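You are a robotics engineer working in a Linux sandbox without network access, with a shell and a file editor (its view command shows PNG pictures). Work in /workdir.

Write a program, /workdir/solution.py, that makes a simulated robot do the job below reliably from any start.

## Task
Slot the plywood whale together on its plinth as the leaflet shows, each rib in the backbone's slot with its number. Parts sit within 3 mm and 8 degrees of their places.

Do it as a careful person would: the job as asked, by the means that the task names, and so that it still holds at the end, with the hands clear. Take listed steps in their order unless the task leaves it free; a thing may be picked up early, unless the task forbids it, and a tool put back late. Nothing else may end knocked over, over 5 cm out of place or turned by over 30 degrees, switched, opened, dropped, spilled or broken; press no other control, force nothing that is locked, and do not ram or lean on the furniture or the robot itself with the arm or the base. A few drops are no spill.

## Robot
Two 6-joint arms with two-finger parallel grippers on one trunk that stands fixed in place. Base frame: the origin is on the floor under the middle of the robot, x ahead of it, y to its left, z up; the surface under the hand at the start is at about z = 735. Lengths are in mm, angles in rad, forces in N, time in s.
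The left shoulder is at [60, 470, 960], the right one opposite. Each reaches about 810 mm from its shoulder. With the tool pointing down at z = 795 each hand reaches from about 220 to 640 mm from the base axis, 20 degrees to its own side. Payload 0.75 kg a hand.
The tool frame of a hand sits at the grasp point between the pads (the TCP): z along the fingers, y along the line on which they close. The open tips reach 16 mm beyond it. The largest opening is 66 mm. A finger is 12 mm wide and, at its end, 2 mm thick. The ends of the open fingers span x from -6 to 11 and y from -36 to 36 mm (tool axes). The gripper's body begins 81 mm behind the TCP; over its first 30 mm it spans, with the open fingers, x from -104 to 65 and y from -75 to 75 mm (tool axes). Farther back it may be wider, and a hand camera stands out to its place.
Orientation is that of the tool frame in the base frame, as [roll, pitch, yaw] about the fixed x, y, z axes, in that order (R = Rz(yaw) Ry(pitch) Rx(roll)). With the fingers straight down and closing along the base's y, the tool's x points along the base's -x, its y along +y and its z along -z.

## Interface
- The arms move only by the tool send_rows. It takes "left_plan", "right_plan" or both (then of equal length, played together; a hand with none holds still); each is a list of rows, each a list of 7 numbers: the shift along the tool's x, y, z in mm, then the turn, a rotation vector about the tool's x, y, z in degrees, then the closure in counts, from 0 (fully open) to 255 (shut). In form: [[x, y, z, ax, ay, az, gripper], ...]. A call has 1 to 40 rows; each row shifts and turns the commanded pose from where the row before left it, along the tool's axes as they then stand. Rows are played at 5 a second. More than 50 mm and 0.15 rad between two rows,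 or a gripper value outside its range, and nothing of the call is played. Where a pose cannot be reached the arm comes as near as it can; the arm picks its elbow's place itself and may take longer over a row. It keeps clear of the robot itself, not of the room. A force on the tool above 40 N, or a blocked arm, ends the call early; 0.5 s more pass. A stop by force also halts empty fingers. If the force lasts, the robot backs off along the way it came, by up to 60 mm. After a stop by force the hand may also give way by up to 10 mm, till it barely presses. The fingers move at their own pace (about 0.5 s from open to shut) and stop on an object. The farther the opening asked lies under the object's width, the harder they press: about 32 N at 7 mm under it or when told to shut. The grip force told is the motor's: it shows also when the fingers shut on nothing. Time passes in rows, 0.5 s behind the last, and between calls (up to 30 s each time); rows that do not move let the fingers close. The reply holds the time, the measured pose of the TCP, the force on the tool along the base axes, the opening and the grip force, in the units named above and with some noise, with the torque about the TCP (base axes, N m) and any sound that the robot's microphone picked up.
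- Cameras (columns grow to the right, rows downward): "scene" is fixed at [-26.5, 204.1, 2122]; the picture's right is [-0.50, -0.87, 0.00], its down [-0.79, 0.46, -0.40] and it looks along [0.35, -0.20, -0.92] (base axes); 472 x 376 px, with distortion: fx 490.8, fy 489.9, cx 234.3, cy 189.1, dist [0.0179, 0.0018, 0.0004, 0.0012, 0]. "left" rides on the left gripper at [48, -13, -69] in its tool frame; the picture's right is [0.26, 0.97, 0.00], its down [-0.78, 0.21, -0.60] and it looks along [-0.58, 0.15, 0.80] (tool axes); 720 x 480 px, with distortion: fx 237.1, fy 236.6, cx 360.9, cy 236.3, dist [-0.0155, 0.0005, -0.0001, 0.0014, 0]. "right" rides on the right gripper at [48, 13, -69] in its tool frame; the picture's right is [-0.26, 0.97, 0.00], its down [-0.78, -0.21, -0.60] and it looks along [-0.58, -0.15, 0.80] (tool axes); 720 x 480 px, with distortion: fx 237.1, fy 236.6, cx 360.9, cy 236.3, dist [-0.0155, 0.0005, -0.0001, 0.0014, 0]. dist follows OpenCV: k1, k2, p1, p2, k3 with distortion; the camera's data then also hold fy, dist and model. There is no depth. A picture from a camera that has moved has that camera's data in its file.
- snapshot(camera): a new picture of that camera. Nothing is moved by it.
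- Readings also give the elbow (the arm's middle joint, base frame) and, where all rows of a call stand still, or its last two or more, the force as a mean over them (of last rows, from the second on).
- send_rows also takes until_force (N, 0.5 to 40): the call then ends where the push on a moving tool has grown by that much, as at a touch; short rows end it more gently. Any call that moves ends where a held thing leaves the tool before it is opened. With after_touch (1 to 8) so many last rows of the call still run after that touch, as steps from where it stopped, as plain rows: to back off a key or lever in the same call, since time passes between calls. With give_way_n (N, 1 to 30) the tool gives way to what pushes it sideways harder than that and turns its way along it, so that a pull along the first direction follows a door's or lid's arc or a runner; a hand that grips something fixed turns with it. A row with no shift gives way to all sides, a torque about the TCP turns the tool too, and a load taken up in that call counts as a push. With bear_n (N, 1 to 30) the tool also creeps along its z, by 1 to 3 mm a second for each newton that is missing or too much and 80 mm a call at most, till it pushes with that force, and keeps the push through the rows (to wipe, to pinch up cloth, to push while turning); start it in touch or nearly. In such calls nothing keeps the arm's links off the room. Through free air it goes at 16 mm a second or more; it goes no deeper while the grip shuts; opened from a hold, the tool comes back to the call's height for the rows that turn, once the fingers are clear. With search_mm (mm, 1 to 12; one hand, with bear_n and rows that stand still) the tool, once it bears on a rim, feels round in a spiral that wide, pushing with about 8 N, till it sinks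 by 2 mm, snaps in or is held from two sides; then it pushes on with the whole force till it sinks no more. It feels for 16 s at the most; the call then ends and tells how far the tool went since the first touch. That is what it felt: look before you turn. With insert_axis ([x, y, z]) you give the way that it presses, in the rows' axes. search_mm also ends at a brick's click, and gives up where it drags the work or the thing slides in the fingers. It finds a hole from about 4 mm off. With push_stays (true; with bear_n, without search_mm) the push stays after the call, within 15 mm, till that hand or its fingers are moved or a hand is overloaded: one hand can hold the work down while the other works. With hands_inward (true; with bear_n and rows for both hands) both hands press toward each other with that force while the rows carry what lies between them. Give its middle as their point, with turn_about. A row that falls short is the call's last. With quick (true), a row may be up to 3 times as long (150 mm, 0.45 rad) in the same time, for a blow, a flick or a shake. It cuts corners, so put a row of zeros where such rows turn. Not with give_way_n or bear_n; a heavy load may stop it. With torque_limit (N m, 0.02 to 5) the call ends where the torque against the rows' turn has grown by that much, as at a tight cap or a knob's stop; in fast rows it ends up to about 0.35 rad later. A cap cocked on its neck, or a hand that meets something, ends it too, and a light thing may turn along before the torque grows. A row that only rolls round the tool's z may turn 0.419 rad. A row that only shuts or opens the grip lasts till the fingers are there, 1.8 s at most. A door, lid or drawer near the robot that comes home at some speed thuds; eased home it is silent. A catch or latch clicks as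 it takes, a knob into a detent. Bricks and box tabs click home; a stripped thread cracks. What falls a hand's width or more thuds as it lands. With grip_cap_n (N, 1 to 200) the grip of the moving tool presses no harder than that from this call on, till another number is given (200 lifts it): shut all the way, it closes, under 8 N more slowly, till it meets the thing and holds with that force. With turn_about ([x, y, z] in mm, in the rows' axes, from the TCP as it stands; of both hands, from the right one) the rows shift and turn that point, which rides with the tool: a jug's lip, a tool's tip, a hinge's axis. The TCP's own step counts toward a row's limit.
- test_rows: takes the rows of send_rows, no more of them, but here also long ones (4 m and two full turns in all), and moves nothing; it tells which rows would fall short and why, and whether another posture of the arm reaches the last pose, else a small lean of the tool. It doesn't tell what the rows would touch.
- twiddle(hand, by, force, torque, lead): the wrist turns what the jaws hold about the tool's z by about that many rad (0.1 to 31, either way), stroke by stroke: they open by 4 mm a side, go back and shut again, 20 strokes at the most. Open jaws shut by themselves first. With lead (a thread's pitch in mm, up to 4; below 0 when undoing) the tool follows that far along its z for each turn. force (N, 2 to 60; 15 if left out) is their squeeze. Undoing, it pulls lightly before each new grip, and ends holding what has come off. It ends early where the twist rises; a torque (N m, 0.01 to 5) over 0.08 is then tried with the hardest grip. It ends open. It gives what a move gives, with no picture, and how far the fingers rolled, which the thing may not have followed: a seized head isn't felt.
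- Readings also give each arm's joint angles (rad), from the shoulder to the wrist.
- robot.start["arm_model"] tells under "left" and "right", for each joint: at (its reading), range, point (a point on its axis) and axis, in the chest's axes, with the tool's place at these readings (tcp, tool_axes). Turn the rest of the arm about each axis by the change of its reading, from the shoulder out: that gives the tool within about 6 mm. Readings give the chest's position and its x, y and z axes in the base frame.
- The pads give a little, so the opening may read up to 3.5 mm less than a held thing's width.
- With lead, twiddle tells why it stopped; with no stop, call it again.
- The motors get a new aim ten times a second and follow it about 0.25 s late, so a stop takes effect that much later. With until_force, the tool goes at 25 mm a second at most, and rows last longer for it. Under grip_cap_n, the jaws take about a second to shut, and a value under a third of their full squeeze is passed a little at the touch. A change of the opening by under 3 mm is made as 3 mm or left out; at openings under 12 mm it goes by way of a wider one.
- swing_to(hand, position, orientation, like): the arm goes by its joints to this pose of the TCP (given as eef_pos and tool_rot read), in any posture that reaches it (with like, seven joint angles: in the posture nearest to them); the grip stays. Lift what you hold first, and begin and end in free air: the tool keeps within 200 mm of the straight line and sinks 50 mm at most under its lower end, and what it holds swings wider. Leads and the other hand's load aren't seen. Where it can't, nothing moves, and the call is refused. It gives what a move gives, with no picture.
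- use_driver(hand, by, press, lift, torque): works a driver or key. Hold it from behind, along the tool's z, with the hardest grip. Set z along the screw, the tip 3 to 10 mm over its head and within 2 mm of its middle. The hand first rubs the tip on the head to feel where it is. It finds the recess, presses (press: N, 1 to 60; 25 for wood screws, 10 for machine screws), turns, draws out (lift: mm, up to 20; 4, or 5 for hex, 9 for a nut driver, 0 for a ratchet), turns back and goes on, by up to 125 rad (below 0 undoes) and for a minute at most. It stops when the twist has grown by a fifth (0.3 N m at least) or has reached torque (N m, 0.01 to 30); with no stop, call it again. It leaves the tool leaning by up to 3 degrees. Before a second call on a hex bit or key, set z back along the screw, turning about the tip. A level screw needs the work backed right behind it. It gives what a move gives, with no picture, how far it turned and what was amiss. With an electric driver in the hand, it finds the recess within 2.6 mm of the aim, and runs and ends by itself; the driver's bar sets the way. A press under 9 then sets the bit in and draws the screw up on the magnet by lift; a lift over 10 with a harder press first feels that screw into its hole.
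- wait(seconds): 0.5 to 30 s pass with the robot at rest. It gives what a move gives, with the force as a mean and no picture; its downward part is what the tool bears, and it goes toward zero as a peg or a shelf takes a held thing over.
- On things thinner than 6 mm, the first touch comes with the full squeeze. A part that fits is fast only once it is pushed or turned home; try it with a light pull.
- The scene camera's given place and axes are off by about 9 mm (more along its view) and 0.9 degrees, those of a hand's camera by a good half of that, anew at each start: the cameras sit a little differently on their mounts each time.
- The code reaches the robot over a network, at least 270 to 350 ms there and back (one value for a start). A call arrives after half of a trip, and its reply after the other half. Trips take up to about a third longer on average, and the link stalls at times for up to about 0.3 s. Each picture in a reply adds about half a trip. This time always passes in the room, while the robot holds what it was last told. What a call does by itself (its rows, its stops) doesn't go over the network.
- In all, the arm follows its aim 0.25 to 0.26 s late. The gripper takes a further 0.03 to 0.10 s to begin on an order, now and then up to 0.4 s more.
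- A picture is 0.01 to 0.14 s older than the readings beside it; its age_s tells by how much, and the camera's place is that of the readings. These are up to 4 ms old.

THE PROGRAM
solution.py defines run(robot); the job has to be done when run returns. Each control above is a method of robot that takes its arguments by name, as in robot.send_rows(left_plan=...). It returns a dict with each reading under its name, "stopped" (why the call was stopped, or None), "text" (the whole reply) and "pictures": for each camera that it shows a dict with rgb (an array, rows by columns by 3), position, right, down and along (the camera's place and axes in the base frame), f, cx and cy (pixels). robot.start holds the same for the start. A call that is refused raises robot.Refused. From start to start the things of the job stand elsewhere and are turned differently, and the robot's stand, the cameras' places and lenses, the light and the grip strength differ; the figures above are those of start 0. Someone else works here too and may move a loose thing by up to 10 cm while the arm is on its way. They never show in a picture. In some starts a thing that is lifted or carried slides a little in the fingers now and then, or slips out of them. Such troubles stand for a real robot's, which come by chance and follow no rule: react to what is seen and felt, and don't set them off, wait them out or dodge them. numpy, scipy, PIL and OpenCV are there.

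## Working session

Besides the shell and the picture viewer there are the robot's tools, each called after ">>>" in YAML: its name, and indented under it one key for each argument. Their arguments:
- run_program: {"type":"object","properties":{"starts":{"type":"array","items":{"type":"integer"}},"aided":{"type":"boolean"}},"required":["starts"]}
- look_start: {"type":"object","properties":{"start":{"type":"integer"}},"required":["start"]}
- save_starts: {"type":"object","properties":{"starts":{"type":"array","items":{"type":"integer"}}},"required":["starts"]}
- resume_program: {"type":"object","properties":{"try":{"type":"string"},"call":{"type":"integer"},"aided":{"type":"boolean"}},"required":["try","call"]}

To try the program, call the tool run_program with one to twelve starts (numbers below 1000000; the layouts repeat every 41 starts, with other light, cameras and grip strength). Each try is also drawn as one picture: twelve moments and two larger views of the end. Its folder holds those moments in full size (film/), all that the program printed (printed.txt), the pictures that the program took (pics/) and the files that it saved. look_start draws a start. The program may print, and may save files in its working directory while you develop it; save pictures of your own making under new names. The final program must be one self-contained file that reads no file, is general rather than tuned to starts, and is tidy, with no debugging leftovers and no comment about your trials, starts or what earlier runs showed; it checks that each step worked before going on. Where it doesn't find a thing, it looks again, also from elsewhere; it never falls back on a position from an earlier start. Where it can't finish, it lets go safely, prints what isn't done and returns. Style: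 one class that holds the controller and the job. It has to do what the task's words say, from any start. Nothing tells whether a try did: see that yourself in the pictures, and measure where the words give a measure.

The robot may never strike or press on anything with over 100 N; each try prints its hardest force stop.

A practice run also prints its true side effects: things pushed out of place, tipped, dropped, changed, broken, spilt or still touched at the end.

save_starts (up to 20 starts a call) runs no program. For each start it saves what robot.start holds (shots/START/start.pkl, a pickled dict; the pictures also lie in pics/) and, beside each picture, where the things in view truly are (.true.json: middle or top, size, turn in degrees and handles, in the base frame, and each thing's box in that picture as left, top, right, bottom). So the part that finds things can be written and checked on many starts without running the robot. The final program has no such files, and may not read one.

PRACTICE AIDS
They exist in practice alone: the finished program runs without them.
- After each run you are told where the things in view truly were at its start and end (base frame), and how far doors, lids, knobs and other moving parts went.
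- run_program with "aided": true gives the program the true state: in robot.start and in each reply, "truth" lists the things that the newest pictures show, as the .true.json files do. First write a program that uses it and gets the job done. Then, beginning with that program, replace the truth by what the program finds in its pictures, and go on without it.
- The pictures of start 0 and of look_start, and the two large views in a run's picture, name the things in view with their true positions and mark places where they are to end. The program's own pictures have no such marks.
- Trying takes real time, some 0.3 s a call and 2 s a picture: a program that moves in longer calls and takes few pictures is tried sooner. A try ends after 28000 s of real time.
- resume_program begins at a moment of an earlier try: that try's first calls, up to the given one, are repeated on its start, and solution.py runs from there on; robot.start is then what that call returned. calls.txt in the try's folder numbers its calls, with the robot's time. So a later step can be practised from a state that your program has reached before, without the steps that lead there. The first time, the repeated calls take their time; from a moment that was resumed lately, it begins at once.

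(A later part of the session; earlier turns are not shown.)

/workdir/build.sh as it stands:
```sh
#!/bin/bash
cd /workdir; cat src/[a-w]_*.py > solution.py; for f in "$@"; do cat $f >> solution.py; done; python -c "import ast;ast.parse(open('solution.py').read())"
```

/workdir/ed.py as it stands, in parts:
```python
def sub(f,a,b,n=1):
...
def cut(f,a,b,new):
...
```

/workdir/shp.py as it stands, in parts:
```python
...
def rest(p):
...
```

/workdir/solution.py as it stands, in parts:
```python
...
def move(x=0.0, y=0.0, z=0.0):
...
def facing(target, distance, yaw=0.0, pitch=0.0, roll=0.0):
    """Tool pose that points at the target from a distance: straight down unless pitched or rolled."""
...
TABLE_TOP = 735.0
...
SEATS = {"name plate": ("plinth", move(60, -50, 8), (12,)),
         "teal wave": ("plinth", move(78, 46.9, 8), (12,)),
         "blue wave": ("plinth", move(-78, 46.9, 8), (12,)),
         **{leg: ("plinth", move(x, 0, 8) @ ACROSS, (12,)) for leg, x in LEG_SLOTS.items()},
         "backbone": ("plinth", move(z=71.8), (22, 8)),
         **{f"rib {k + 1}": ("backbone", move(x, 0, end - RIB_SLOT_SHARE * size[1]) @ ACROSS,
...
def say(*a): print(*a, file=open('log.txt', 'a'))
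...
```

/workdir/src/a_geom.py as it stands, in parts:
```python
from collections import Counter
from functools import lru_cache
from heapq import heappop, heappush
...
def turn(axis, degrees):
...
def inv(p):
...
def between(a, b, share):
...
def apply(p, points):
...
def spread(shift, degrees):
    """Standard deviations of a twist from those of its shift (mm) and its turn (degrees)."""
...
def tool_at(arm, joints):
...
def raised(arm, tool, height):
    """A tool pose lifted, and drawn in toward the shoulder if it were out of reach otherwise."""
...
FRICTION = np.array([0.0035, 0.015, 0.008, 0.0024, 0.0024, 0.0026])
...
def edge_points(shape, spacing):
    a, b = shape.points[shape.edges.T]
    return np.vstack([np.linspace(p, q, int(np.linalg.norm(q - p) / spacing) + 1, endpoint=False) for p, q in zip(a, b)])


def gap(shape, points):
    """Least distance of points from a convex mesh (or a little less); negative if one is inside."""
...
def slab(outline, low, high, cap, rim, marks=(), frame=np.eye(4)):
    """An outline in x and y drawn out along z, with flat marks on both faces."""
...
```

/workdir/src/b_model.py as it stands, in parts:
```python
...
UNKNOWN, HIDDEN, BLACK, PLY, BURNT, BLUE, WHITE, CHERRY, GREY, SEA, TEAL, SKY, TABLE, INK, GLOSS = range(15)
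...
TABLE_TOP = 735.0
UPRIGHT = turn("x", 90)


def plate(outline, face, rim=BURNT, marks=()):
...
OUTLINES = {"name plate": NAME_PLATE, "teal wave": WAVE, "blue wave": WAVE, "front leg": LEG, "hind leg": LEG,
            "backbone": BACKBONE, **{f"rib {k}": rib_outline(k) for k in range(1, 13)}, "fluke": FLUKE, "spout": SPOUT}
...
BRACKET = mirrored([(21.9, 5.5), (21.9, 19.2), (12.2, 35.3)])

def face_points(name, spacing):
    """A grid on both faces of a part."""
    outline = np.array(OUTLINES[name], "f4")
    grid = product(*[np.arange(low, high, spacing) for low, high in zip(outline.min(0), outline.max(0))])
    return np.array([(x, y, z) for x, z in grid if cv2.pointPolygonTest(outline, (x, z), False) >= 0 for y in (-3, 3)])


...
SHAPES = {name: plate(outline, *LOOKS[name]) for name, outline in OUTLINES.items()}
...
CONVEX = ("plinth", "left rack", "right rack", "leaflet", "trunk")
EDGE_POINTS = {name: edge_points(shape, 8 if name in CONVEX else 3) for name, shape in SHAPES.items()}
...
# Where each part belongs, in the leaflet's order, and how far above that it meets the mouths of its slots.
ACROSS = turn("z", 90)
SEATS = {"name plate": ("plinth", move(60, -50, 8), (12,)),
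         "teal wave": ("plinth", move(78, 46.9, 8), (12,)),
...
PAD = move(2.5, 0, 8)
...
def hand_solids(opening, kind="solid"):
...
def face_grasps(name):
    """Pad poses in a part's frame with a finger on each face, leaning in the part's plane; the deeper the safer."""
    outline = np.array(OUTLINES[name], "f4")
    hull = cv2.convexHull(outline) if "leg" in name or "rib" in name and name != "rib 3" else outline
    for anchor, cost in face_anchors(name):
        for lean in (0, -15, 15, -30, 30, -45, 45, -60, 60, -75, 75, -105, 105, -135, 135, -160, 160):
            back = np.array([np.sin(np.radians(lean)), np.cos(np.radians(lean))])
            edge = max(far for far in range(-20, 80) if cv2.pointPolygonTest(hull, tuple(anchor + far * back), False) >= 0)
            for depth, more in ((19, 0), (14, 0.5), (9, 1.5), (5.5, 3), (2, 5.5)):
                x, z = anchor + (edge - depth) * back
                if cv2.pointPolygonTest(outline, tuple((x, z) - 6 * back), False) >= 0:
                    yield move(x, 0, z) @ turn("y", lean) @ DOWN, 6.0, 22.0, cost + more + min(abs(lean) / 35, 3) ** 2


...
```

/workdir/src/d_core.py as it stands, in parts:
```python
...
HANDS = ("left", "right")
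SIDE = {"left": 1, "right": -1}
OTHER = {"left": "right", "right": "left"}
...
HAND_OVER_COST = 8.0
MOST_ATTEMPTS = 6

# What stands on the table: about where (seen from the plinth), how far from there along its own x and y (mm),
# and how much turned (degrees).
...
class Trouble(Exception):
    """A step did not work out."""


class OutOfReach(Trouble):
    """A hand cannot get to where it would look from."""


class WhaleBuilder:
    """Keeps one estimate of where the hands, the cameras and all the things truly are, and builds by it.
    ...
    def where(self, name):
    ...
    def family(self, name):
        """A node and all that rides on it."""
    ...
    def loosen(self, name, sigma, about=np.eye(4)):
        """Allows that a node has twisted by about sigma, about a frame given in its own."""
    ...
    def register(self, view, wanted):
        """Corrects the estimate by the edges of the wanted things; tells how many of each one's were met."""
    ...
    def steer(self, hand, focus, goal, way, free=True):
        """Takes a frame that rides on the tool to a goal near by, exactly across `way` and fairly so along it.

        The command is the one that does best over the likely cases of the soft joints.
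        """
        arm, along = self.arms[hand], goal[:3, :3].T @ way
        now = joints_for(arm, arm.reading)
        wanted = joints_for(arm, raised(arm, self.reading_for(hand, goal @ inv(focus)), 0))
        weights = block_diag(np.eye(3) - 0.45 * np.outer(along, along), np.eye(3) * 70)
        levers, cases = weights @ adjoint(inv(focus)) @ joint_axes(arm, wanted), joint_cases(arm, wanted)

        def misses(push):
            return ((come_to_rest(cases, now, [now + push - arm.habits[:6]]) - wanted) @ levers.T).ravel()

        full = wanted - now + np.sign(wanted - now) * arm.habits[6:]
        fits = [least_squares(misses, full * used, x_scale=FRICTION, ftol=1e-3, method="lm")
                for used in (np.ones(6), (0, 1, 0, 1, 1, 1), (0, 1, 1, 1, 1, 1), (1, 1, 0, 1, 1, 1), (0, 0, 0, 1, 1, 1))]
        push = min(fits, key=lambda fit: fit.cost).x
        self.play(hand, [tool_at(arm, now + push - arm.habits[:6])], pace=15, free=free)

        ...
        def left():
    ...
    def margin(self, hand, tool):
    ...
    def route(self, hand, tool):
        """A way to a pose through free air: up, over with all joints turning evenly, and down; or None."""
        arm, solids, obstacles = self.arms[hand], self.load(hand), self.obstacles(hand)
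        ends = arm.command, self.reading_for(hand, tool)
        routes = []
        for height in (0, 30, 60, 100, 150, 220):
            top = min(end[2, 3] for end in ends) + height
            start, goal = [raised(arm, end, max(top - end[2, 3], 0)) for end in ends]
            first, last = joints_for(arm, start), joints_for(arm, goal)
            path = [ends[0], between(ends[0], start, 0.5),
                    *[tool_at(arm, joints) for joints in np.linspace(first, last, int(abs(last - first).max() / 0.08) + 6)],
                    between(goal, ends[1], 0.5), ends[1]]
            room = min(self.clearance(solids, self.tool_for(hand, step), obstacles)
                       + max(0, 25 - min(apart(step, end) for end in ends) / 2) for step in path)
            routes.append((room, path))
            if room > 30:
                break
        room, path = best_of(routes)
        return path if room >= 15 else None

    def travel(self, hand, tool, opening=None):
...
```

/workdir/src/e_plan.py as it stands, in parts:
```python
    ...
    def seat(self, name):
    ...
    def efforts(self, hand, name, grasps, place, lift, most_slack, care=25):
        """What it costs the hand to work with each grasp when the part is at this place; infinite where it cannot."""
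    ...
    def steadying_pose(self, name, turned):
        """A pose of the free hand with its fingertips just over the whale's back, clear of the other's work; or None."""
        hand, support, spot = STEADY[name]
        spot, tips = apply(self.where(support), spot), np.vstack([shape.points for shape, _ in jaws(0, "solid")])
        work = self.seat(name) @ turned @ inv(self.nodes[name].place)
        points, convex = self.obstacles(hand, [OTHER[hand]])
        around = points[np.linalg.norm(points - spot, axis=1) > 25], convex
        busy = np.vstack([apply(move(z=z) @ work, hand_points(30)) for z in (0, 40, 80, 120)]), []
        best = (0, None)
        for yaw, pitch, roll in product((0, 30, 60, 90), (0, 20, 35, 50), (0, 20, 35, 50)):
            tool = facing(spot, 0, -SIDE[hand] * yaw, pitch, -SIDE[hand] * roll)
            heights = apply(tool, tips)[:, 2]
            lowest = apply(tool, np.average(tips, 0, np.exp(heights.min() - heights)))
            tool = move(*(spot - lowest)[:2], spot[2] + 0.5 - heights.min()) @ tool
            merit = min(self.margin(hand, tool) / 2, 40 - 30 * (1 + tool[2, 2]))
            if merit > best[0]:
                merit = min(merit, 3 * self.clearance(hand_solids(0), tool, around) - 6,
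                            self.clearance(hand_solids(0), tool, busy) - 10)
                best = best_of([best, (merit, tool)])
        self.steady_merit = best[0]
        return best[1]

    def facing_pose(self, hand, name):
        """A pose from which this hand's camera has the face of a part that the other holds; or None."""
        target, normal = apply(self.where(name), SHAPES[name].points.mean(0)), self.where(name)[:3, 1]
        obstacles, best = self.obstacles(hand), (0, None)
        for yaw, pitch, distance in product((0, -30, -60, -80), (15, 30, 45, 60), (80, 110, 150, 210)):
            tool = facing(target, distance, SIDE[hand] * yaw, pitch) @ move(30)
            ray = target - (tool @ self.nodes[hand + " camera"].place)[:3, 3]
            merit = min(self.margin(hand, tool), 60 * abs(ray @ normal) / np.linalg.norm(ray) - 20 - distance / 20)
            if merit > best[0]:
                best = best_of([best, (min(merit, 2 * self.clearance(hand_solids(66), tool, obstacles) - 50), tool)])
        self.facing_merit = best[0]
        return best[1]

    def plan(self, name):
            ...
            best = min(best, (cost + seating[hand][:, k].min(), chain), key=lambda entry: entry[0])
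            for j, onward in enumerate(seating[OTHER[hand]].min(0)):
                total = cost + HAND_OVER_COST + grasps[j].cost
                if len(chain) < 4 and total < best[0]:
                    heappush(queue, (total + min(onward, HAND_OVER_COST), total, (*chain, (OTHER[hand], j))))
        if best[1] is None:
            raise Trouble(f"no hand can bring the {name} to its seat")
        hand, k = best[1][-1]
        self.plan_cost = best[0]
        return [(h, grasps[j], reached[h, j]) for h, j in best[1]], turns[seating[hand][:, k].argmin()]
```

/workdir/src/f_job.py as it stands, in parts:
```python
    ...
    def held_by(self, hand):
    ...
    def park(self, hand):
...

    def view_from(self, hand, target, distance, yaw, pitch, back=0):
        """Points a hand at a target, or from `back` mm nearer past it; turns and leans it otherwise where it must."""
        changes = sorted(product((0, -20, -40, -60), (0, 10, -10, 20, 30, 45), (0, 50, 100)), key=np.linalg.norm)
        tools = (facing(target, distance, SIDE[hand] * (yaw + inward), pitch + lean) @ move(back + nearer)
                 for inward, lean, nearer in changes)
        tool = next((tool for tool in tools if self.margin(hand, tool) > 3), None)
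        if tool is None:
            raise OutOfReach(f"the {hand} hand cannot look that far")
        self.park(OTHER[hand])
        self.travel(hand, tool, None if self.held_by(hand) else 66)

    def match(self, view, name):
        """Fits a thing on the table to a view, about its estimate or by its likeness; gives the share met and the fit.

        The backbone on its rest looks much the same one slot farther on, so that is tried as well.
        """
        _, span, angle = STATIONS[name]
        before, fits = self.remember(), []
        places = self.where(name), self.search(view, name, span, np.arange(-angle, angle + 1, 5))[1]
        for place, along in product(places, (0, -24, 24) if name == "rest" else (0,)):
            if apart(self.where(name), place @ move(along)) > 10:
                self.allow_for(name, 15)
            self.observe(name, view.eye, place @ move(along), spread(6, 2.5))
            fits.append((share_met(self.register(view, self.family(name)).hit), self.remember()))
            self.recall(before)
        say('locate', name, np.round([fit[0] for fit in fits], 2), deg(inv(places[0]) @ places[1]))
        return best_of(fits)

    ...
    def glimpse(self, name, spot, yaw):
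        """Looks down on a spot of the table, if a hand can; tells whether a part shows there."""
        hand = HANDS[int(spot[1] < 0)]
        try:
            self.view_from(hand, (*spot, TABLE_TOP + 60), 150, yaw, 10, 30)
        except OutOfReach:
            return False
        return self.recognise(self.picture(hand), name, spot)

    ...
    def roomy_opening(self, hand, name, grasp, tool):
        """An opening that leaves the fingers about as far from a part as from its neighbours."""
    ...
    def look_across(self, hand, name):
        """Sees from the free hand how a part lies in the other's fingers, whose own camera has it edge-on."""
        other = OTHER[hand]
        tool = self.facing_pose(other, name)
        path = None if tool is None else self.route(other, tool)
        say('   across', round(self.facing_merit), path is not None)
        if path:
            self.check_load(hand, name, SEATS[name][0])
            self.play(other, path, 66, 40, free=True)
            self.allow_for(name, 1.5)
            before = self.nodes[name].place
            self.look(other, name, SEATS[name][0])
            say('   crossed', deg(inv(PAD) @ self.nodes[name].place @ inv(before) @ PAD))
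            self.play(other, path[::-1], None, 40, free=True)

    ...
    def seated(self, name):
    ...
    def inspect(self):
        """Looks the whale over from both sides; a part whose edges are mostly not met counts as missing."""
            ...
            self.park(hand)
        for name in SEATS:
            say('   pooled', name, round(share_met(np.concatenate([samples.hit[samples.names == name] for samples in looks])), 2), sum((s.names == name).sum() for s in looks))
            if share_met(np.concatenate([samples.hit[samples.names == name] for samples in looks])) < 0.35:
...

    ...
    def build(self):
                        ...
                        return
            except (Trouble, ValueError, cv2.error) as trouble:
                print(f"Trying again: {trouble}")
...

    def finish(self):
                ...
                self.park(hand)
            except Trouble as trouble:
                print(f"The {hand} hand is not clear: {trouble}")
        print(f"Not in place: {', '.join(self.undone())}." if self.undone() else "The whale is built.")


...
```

```bash
cd /workdir; cat ed.py; python - <<'E'
from ed import sub, cut
sub('d_core.py','''class OutOfReach(Trouble):
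    """A hand cannot get to where it would look from."""


''','')
cut('f_job.py','    def view_from(self, hand','    def match(self','''    def view_from(self, hand, *aim):
        tool = self.viewing_pose(hand, *aim)
        if tool is None:
            raise Trouble(f"the {hand} hand cannot look that far")
        self.park(OTHER[hand])
        self.travel(hand, tool, None if self.held_by(hand) else 66)

''')
sub('e_plan.py','''    def facing_pose(self, hand, name):''','''    def viewing_pose(self, hand, target, distance, yaw, pitch, back=0):
        """A pose that points at a target, or past it from `back` mm nearer, turned as the reach demands; or None."""
        changes = sorted(product((0, -20, -40, -60), (0, 10, -10, 20, 30, 45), (0, 50, 100)), key=np.linalg.norm)
        tools = (facing(target, distance, SIDE[hand] * (yaw + inward), pitch + lean) @ move(back + nearer)
                 for inward, lean, nearer in changes)
        return next((tool for tool in tools if self.margin(hand, tool) > 3), None)

    def facing_pose(self, hand, name):''')
sub('f_job.py','''        hand = HANDS[int(spot[1] < 0)]
        try:
            self.view_from(hand, (*spot, TABLE_TOP + 60), 150, yaw, 10, 30)
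        except OutOfReach:
            return False
''','''        hand, aim = HANDS[int(spot[1] < 0)], ((*spot, TABLE_TOP + 60), 150, yaw, 10, 30)
        if self.viewing_pose(hand, *aim) is None:
            return False
        self.view_from(hand, *aim)
''')
for a in ('        self.steady_merit = best[0]\n','        self.facing_merit = best[0]\n','        self.plan_cost = best[0]\n'):
    sub('e_plan.py',a,a[:-1]+'  # dev\n')
sub('f_job.py','            before = self.nodes[name].place\n','            before = self.nodes[name].place  # dev\n')
sub('f_job.py','''        for name in SEATS:
            say('   final\'''','''        for name in SEATS:  # dev
            say('   final\'''')
E
grep -n "def match" src/f_job.py; grep -n "OutOfReach" src/* *.py | grep -v ^solution
cat > final.py <<'E'
import glob, ast
text=''.join(open(f).read() for f in sorted(glob.glob('/workdir/src/[a-w]_*.py')))
drop=set()
for n in ast.walk(ast.parse(text)):
    if isinstance(n,ast.Expr) and isinstance(n.value,ast.Call) and getattr(n.value.func,'id','')=='say':
        drop|=set(range(n.lineno,n.end_lineno+1))
lines=[l for k,l in enumerate(text.splitlines(True),1) if k not in drop and not l.rstrip().endswith('# dev')]
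out=''.join(lines); ast.parse(out)
open('/workdir/solution.py','w').write(out)
print(len(lines),'lines')
E
python final.py; python -m pyflakes solution.py 2>&1 | head; python -m pycodestyle --version 2>&1 | head -1; awk 'length>120{print FILENAME":"FNR": "length}' solution.py | wc -l;  awk 'length>120{print FNR": "$0}' solution.py
```

```text
def sub(f,a,b,n=1):
    f='/workdir/src/'+f; s=open(f).read(); assert s.count(a)>=1,(f,a); open(f,'w').write(s.replace(a,b) if n==0 else s.replace(a,b,n))
def cut(f,a,b,new):
    f='/workdir/src/'+f; s=open(f).read(); i=s.index(a); j=s.index(b,i+1) if b else len(s); open(f,'w').write(s[:i]+new+s[j:])
90:    def match(self, view, name):
1903 lines
python3.13: No module named pyflakes
python3.13: No module named pycodestyle
18
251:     return np.vstack([np.linspace(p, q, int(np.linalg.norm(q - p) / spacing) + 1, endpoint=False) for p, q in zip(a, b)])
414:                         *[slab(BRACKET, -5.9, 5.9, PLY, BURNT, (), move(x) @ turn("z", 90) @ UPRIGHT) for x in (-124, 8)])
504:             edge = max(far for far in range(-20, 80) if cv2.pointPolygonTest(hull, tuple(anchor + far * back), False) >= 0)
517:                 pad = move(z=-1.6) @ turn("x", -90 - cant) @ turn("y", tilt) @ move(z=abs(17.7 * abs(sin) - 3 * cos) - 5.5)
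566:             if min(gap(shape, apply(inv(tool @ place), EDGE_POINTS[name])) for shape, place in hand_solids(width + 2)) > -0.3:
1124:                 for used in (np.ones(6), (0, 1, 0, 1, 1, 1), (0, 1, 1, 1, 1, 1), (1, 1, 0, 1, 1, 1), (0, 0, 0, 1, 1, 1))]
1207:                     *[tool_at(arm, joints) for joints in np.linspace(first, last, int(abs(last - first).max() / 0.08) + 6)],
1271:             if any(gap(shape, apply(inv(place), points)) < 6 for shape, place in hand_solids(a.width + min(a.slack, 12))):
1273:         directions = [right.tool[:3, 2] - left.tool[:3, 2], right.tool[:3, 2] + left.tool[:3, 2] + 1e-3 * left.tool[:3, 0]]
1286:         """A pose of the free hand with its fingertips just over the whale's back, clear of the other's work; or None."""
1341:         seating = {hand: np.array([self.efforts(hand, name, grasps, self.seat(name) @ turned, SEATS[name][2][0] + 8, 7, 50)
1389:             self.loosen(name, spread((size, 0.05 * wobble, size), (0.2 * wobble, 2 * size, 0.2 * wobble)), inv(node.place) @ PAD)
1488:         """Puts things where the search for them begins, with their parts in them; the leaflet stands behind the rest."""
1557:         return any(gap(SHAPES[name], apply(inv(self.where(name)), point[None])) < 10 for name in STATIONS if name in CONVEX)
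1561:         self.register(view, [other for station in STATIONS for other in self.family(station) if other not in self.missing])
1644:         self.travel(hand, raised(self.arms[hand], move(*(-85 * way)) @ tool, 0), self.roomy_opening(hand, name, grasp, tool))
1780:         _, hand, k = min((cost + grasp.cost, hand, k) for hand in HANDS for k, (cost, grasp) in enumerate(zip(costs[hand], grasps)))
1824:         if self.family("plinth")[1:] == [name] and self.seated(name) and self.pulls_left and self.where("plinth")[0, 3] > 480:
```

```bash
cd /workdir; python - <<'E'
from ed import sub, cut
sub('a_geom.py','from collections import Counter\n','''"""Slots the plywood whale together on its plinth, in the leaflet's order.

The kit and the hands are known as meshes. Their edges are laid on the hand cameras' pictures, which
corrects one estimate of where everything is, and the soft arms are steered by that estimate.
"""

from collections import Counter
''')
sub('a_geom.py','''    a, b = shape.points[shape.edges.T]
    return np.vstack([np.linspace(p, q, int(np.linalg.norm(q - p) / spacing) + 1, endpoint=False) for p, q in zip(a, b)])''',
'''    return np.vstack([np.linspace(a, b, int(np.linalg.norm(b - a) / spacing) + 1, endpoint=False)
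                      for a, b in shape.points[shape.edges]])''')
sub('b_model.py','''*[slab(BRACKET, -5.9, 5.9, PLY, BURNT, (), move(x) @ turn("z", 90) @ UPRIGHT) for x in (-124, 8)])''',
'''*[slab(BRACKET, -5.9, 5.9, PLY, BURNT, (), move(x) @ ACROSS @ UPRIGHT) for x in (-124, 8)])''')
sub('b_model.py','ACROSS = turn("z", 90)\n','')
sub('b_model.py','UPRIGHT = turn("x", 90)\n','UPRIGHT = turn("x", 90)\nACROSS = turn("z", 90)\n')
sub('b_model.py','''def face_points(name, spacing):
    """A grid on both faces of a part."""
    outline = np.array(OUTLINES[name], "f4")
    grid = product(*[np.arange(low, high, spacing) for low, high in zip(outline.min(0), outline.max(0))])
    return np.array([(x, y, z) for x, z in grid if cv2.pointPolygonTest(outline, (x, z), False) >= 0 for y in (-3, 3)])
''','''def encloses(outline, point):
    return cv2.pointPolygonTest(outline, tuple(point), False) >= 0


def face_points(name, spacing):
    """A grid on both faces of a part."""
    outline = np.array(OUTLINES[name], "f4")
    grid = product(*[np.arange(low, high, spacing) for low, high in zip(outline.min(0), outline.max(0))])
    return np.array([(x, y, z) for x, z in grid if encloses(outline, (x, z)) for y in (-3, 3)])
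''')
sub('b_model.py','if cv2.pointPolygonTest(hull, tuple(anchor + far * back), False) >= 0)','if encloses(hull, anchor + far * back))')
sub('b_model.py','if cv2.pointPolygonTest(outline, tuple((x, z) - 6 * back), False) >= 0:','if encloses(outline, (x, z) - 6 * back):')
sub('b_model.py','''                pad = move(z=-1.6) @ turn("x", -90 - cant) @ turn("y", tilt) @ move(z=abs(17.7 * abs(sin) - 3 * cos) - 5.5)
''','''                depth = abs(17.7 * abs(sin) - 3 * cos) - 5.5
                pad = move(z=-1.6) @ turn("x", -90 - cant) @ turn("y", tilt) @ move(z=depth)
''')
sub('b_model.py','''            if min(gap(shape, apply(inv(tool @ place), EDGE_POINTS[name])) for shape, place in hand_solids(width + 2)) > -0.3:
''','''            if all(gap(shape, apply(inv(tool @ place), EDGE_POINTS[name])) > -0.3
                   for shape, place in hand_solids(width + 2)):
''')
sub('d_core.py','''        fits = [least_squares(misses, full * used, x_scale=FRICTION, ftol=1e-3, method="lm")
                for used in (np.ones(6), (0, 1, 0, 1, 1, 1), (0, 1, 1, 1, 1, 1), (1, 1, 0, 1, 1, 1), (0, 0, 0, 1, 1, 1))]
''','''        movers = np.ones(6), (0, 1, 0, 1, 1, 1), (0, 1, 1, 1, 1, 1), (1, 1, 0, 1, 1, 1), (0, 0, 0, 1, 1, 1)
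        fits = [least_squares(misses, full * used, x_scale=FRICTION, ftol=1e-3, method="lm") for used in movers]
''')
sub('d_core.py','''            path = [ends[0], between(ends[0], start, 0.5),
                    *[tool_at(arm, joints) for joints in np.linspace(first, last, int(abs(last - first).max() / 0.08) + 6)],
                    between(goal, ends[1], 0.5), ends[1]]
''','''            over = [tool_at(arm, joints) for joints in np.linspace(first, last, int(abs(last - first).max() / 0.08) + 6)]
            path = [ends[0], between(ends[0], start, 0.5), *over, between(goal, ends[1], 0.5), ends[1]]
'''.replace('''            over = [tool_at(arm, joints) for joints in np.linspace(first, last, int(abs(last - first).max() / 0.08) + 6)]
''','''            count = int(abs(last - first).max() / 0.08) + 6
            over = [tool_at(arm, joints) for joints in np.linspace(first, last, count)]
'''))
sub('e_plan.py','''            if any(gap(shape, apply(inv(place), points)) < 6 for shape, place in hand_solids(a.width + min(a.slack, 12))):
''','''            solids = hand_solids(a.width + min(a.slack, 12))
            if any(gap(shape, apply(inv(place), points)) < 6 for shape, place in solids):
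''')
sub('e_plan.py','''        directions = [right.tool[:3, 2] - left.tool[:3, 2], right.tool[:3, 2] + left.tool[:3, 2] + 1e-3 * left.tool[:3, 0]]
''','''        directions = [right.tool[:3, 2] - left.tool[:3, 2],
                      right.tool[:3, 2] + left.tool[:3, 2] + 1e-3 * left.tool[:3, 0]]
''')
sub('e_plan.py','''A pose of the free hand with its fingertips just over the whale's back, clear of the other's work; or None.''','''A pose of the free hand with its fingertips on the whale's back, clear of the other's work; or None.''')
sub('e_plan.py','''        seating = {hand: np.array([self.efforts(hand, name, grasps, self.seat(name) @ turned, SEATS[name][2][0] + 8, 7, 50)
''','''        lift = SEATS[name][2][0] + 8
        seating = {hand: np.array([self.efforts(hand, name, grasps, self.seat(name) @ turned, lift, 7, 50)
''')
sub('f_job.py','''            self.loosen(name, spread((size, 0.05 * wobble, size), (0.2 * wobble, 2 * size, 0.2 * wobble)), inv(node.place) @ PAD)
''','''            sigma = spread((size, 0.05 * wobble, size), (0.2 * wobble, 2 * size, 0.2 * wobble))
            self.loosen(name, sigma, inv(node.place) @ PAD)
''')
sub('f_job.py','''Puts things where the search for them begins, with their parts in them; the leaflet stands behind the rest.''','''Puts things where the search for them begins, their parts in them and the leaflet behind the rest.''')
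sub('f_job.py','''        return any(gap(SHAPES[name], apply(inv(self.where(name)), point[None])) < 10 for name in STATIONS if name in CONVEX)
''','''        return any(gap(SHAPES[name], apply(inv(self.where(name)), point[None])) < 10
                   for name in STATIONS if name in CONVEX)
''')
sub('f_job.py','''        self.register(view, [other for station in STATIONS for other in self.family(station) if other not in self.missing])
''','''        things = [thing for station in STATIONS for thing in self.family(station)]
        self.register(view, [thing for thing in things if thing not in self.missing])
''')
sub('f_job.py','''        self.park(OTHER[hand])
        self.travel(hand, raised(self.arms[hand], move(*(-85 * way)) @ tool, 0), self.roomy_opening(hand, name, grasp, tool))
''','''        start = raised(self.arms[hand], move(*(-85 * way)) @ tool, 0)
        self.park(OTHER[hand])
        self.travel(hand, start, self.roomy_opening(hand, name, grasp, tool))
''')
sub('f_job.py','''        _, hand, k = min((cost + grasp.cost, hand, k) for hand in HANDS for k, (cost, grasp) in enumerate(zip(costs[hand], grasps)))
''','''        _, hand, k = min((costs[hand][k] + grasp.cost, hand, k) for hand in HANDS for k, grasp in enumerate(grasps))
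''')
sub('f_job.py','''        if self.family("plinth")[1:] == [name] and self.seated(name) and self.pulls_left and self.where("plinth")[0, 3] > 480:
''','''        alone = self.family("plinth")[1:] == [name] and self.seated(name)
        if alone and self.pulls_left and self.where("plinth")[0, 3] > EASY_REACH:
''')
sub('d_core.py','MOST_ATTEMPTS = 6\n','MOST_ATTEMPTS = 6\nEASY_REACH = 480.0\n')
E
python final.py; awk 'length>120{print FNR": "$0}' solution.py; python - <<'E'
import ast,re,collections
s=open('/workdir/solution.py').read(); t=ast.parse(s)
words=collections.Counter(re.findall(r'[A-Za-z_]\w*',s))
for n in ast.walk(t):
    if isinstance(n,(ast.FunctionDef,ast.ClassDef)) and words[n.name]<2: print('unused def',n.name)
    if isinstance(n,ast.alias) and words[(n.asname or n.name)]<2: print('unused import',n.name)
for n in t.body:
    if isinstance(n,ast.Assign):
        for x in ast.walk(n.targets[0]):
            if isinstance(x,ast.Name) and words[x.id]<2: print('unused const',x.id)
# unused locals
for f in ast.walk(t):
    if isinstance(f,ast.FunctionDef):
        st={x.id for x in ast.walk(f) if isinstance(x,ast.Name) and isinstance(x.ctx,ast.Store)}|{a.arg for a in f.args.args}
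        ld={x.id for x in ast.walk(f) if isinstance(x,ast.Name) and isinstance(x.ctx,ast.Load)}
        u=st-ld-{'_','self'}
        if u: print('unused local',f.name,u)
attrs=collections.Counter((x.attr,type(x.ctx).__name__) for x in ast.walk(t) if isinstance(x,ast.Attribute))
print([a for (a,c) in attrs if c=='Store' and (a,'Load') not in attrs])
print(re.findall(r'.*(?:print|open\(|pickle|say|dev).*',s))
E
grep -n -B1 -A1 '^$' solution.py | head -0; awk 'NF==0{b++; next} {if(b>2)print NR": "b" blanks"; if(b!=2 && /^(def|class|@lru|# -----)/ && prev !~ /^(@|# ---)/)print NR": "b" before "$0; b=0; prev=$0}' solution.py
```

```text
1924 lines
unused def __init__
[]
['    """Standard deviations of a twist from those of its shift (mm) and its turn (degrees)."""', '                print(f"Trying again: {trouble}")', '                print(f"The {hand} hand is not clear: {trouble}")', '        print(f"Not in place: {\', \'.join(self.undone())}." if self.undone() else "The whale is built.")']
314: 3 blanks
314: 3 before # ---------------------------------------------------------------- the kit, as measured (mm)
581: 1 before # ---------------------------------------------------------------- pictures
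```

```bash
cd /workdir; export OMP_NUM_THREADS=1; python - <<'E'
from ed import sub
s=open('src/a_geom.py').read(); open('src/a_geom.py','w').write(s.rstrip('\n')+'\n')
s=open('src/c_vision.py').read(); open('src/c_vision.py','w').write('\n\n'+s.lstrip('\n'))
sub('d_core.py','''    """A step did not work out."""

''','''    """A step did not work out."""


# A picture that shows too little for a fit is as much a setback as a step that fails.
SETBACKS = (Trouble, ValueError, cv2.error)

''')
sub('f_job.py','except (Trouble, ValueError, cv2.error) as trouble:','except SETBACKS as trouble:')
sub('f_job.py','''            except Trouble as trouble:
                print(f"The {hand}''','''            except SETBACKS as trouble:
                print(f"The {hand}''')
E
python final.py; awk 'NF==0{b++; next} {if(b>2)print NR": "b" blanks"; if(b!=2 && /^(def|class|@lru|# -----)/ && prev !~ /^(@|# ---)/)print NR": "b" before "$0; b=0; prev=$0}' solution.py; sed -n '/^class Trouble/,/^class Whale/p' solution.py; sed -n '/def look_across/,/def touched/p;/def inspect/,/def clear_hands/p' solution.py; cat fake.py
```

```text
1928 lines
class Trouble(Exception):
    """A step did not work out."""


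# A picture that shows too little for a fit is as much a setback as a step that fails.
SETBACKS = (Trouble, ValueError, cv2.error)


class WhaleBuilder:
    def look_across(self, hand, name):
        """Sees from the free hand how a part lies in the other's fingers, whose own camera has it edge-on."""
        other = OTHER[hand]
        tool = self.facing_pose(other, name)
        path = None if tool is None else self.route(other, tool)
        if path:
            self.check_load(hand, name, SEATS[name][0])
            self.play(other, path, 66, 40, free=True)
            self.allow_for(name, 1.5)
            self.look(other, name, SEATS[name][0])
            self.play(other, path[::-1], None, 40, free=True)

    def steady(self, name, turned):
        """Sets the free hand's fingertips on the whale's back where a part might tip it."""
        hand, support, _ = STEADY[name]
        tool = None if self.held_by(hand) else self.steadying_pose(name, turned)
        if tool is not None:
            tips = inv(self.where(support)) @ tool @ PAD
            self.travel(hand, raised(self.arms[hand], tool, 60), 0)
            self.arms[hand].way_out = UP
            for height, stride in ((14, 12), (0, 4)):
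                self.look(hand, support)
                self.advance(hand, PAD, move(z=height) @ self.where(support) @ tips, -UP, stride, height > 0)
        return tool is not None

    def touched(self, name):
    def inspect(self):
        """Looks the whale over from both sides; a part whose edges are mostly not met counts as missing."""
        looks = []
        for hand in HANDS:
            for x, y, yaw, pitch in ((60, 0, -20, 30), (170, 0, -50, 30), (110, 50, -90, 10)):
                self.view_from(hand, apply(self.where("plinth"), (-SIDE[hand] * x, y, 90)), 130, yaw, pitch)
                looks.append(self.look(hand, "backbone"))
            self.park(hand)
        for name in SEATS:
            if share_met(np.concatenate([samples.hit[samples.names == name] for samples in looks])) < 0.35:
                self.missing.add(name)

    def clear_hands(self):
"""Offline smoke test: soft joints without contacts; looks change nothing."""
import pickle,sys,os,numpy as np
from scipy.spatial.transform import Rotation as R
S=int(sys.argv[1]); D=f'/tmp/fk{S}'; os.makedirs(D,exist_ok=True); os.chdir(D); os.system(f'rm -f {D}/*')
st=pickle.load(open(f'/workdir/shots/{S}/start.pkl','rb')); W=pickle.load(open('/workdir/worlds.pkl','rb'))[S]
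g={}; exec(compile(open('/workdir/solution.py').read(),'/workdir/solution.py','exec'),g); B=[]; rng=np.random.default_rng(0)
FR=g['FRICTION']*rng.uniform(.8,1.2,6)
class Robot:
    Refused=ZeroDivisionError; start=st
    def __init__(s): s.r=dict(st); s.r.update(stopped=None,text=''); s.n=0; s.cmd={h:g['WhaleBuilder'].reading_in(st,h) for h in('left','right')}; s.q={}
    def send_rows(s,left_plan=None,right_plan=None,**k):
        s.n+=1
        for h,pl in(('left',left_plan),('right',right_plan)):
            if not pl: continue
            arm=B[0].arms[h]; q=s.q.get(h,g['joints_for'](arm,s.cmd[h])); noise=g['twist'](rng.normal(size=6)*g['JITTER']*np.any(np.array(pl)[:,:6]))
            for row in pl:
                assert np.linalg.norm(row[:3])<=50 and np.linalg.norm(row[3:6])<=8.59 and len(pl)<=40
                s.cmd[h]=s.cmd[h]@g['twist'](np.r_[row[:3],np.radians(row[3:6])]); c=g['joints_for'](arm,s.cmd[h]@noise)
                aim=c+np.array([-.003,.012+.01*np.sin(c[1]),.005*np.cos(c[1]+c[2]),-.012+.01*np.sin(c[3]),.01*np.cos(c[4]),.003])
                q=np.clip(q,aim-FR,aim+FR)
                gr=arm.grasp; s.r[h+'_opening']=max(float(np.interp(-row[6],[-255,-225,-180,-120,-60,0],[0,8,18.9,34.9,49.9,65.9])),gr.width-1 if gr else 0)
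            q=s.q[h]=q+g['CREEP']*(aim-q); T=g['tool_at'](arm,q); s.r[h+'_eef_pos']=T[:3,3]; s.r[h+'_tool_rot']=R.from_matrix(T[:3,:3]).as_euler('xyz')
        return dict(s.r)
    def snapshot(s,camera): return dict(pictures={camera:st['pictures'][camera]})
WB=g['WhaleBuilder']
def survey(self):
    B.append(self)
    for n,p in W.items(): self.add_node(n,None,g['level'](W['rest']@g['move'](0,28) if n=='leaflet' else p,735),np.zeros(6))
    for part,(store,spot,_) in g['STORES'].items(): self.add_node(part,store,spot,np.zeros(6))
WB.survey=survey; looks=[0]; WB.survey_again=lambda s:None
def look(self,*a): looks[0]+=1; return g["Record"](hit=np.ones(0,bool),names=np.array([],str))
g['Dev'].look=look
r=Robot(); g['run'](r); print('calls',r.n,'looks',looks); os.system(f'python /workdir/ss.py {D}; grep "!!" {D}/log.txt')
```

```bash
cd /workdir; export OMP_NUM_THREADS=1; ./build.sh src/x_log.py; timeout 560 python fake.py 9 2>&1 | tail -8; python final.py; cp -r src old/src_039; cp solution.py old/final_039.py; tail -12 solution.py
```

```text
/tmp/fk9 1000 421 lat rms [0.55 0.48] z mean/sd 0.2 1.04 rot rms [0.28 0.3  0.17] max [1.02 0.92 0.66]
The whale is built.
calls 1244 looks [310]
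1928 lines
                self.park(hand)
            except SETBACKS as trouble:
                print(f"The {hand} hand is not clear: {trouble}")
        print(f"Not in place: {', '.join(self.undone())}." if self.undone() else "The whale is built.")


def run(robot):
    builder = WhaleBuilder(robot)
    try:
        builder.build()
    finally:
        builder.finish()
```

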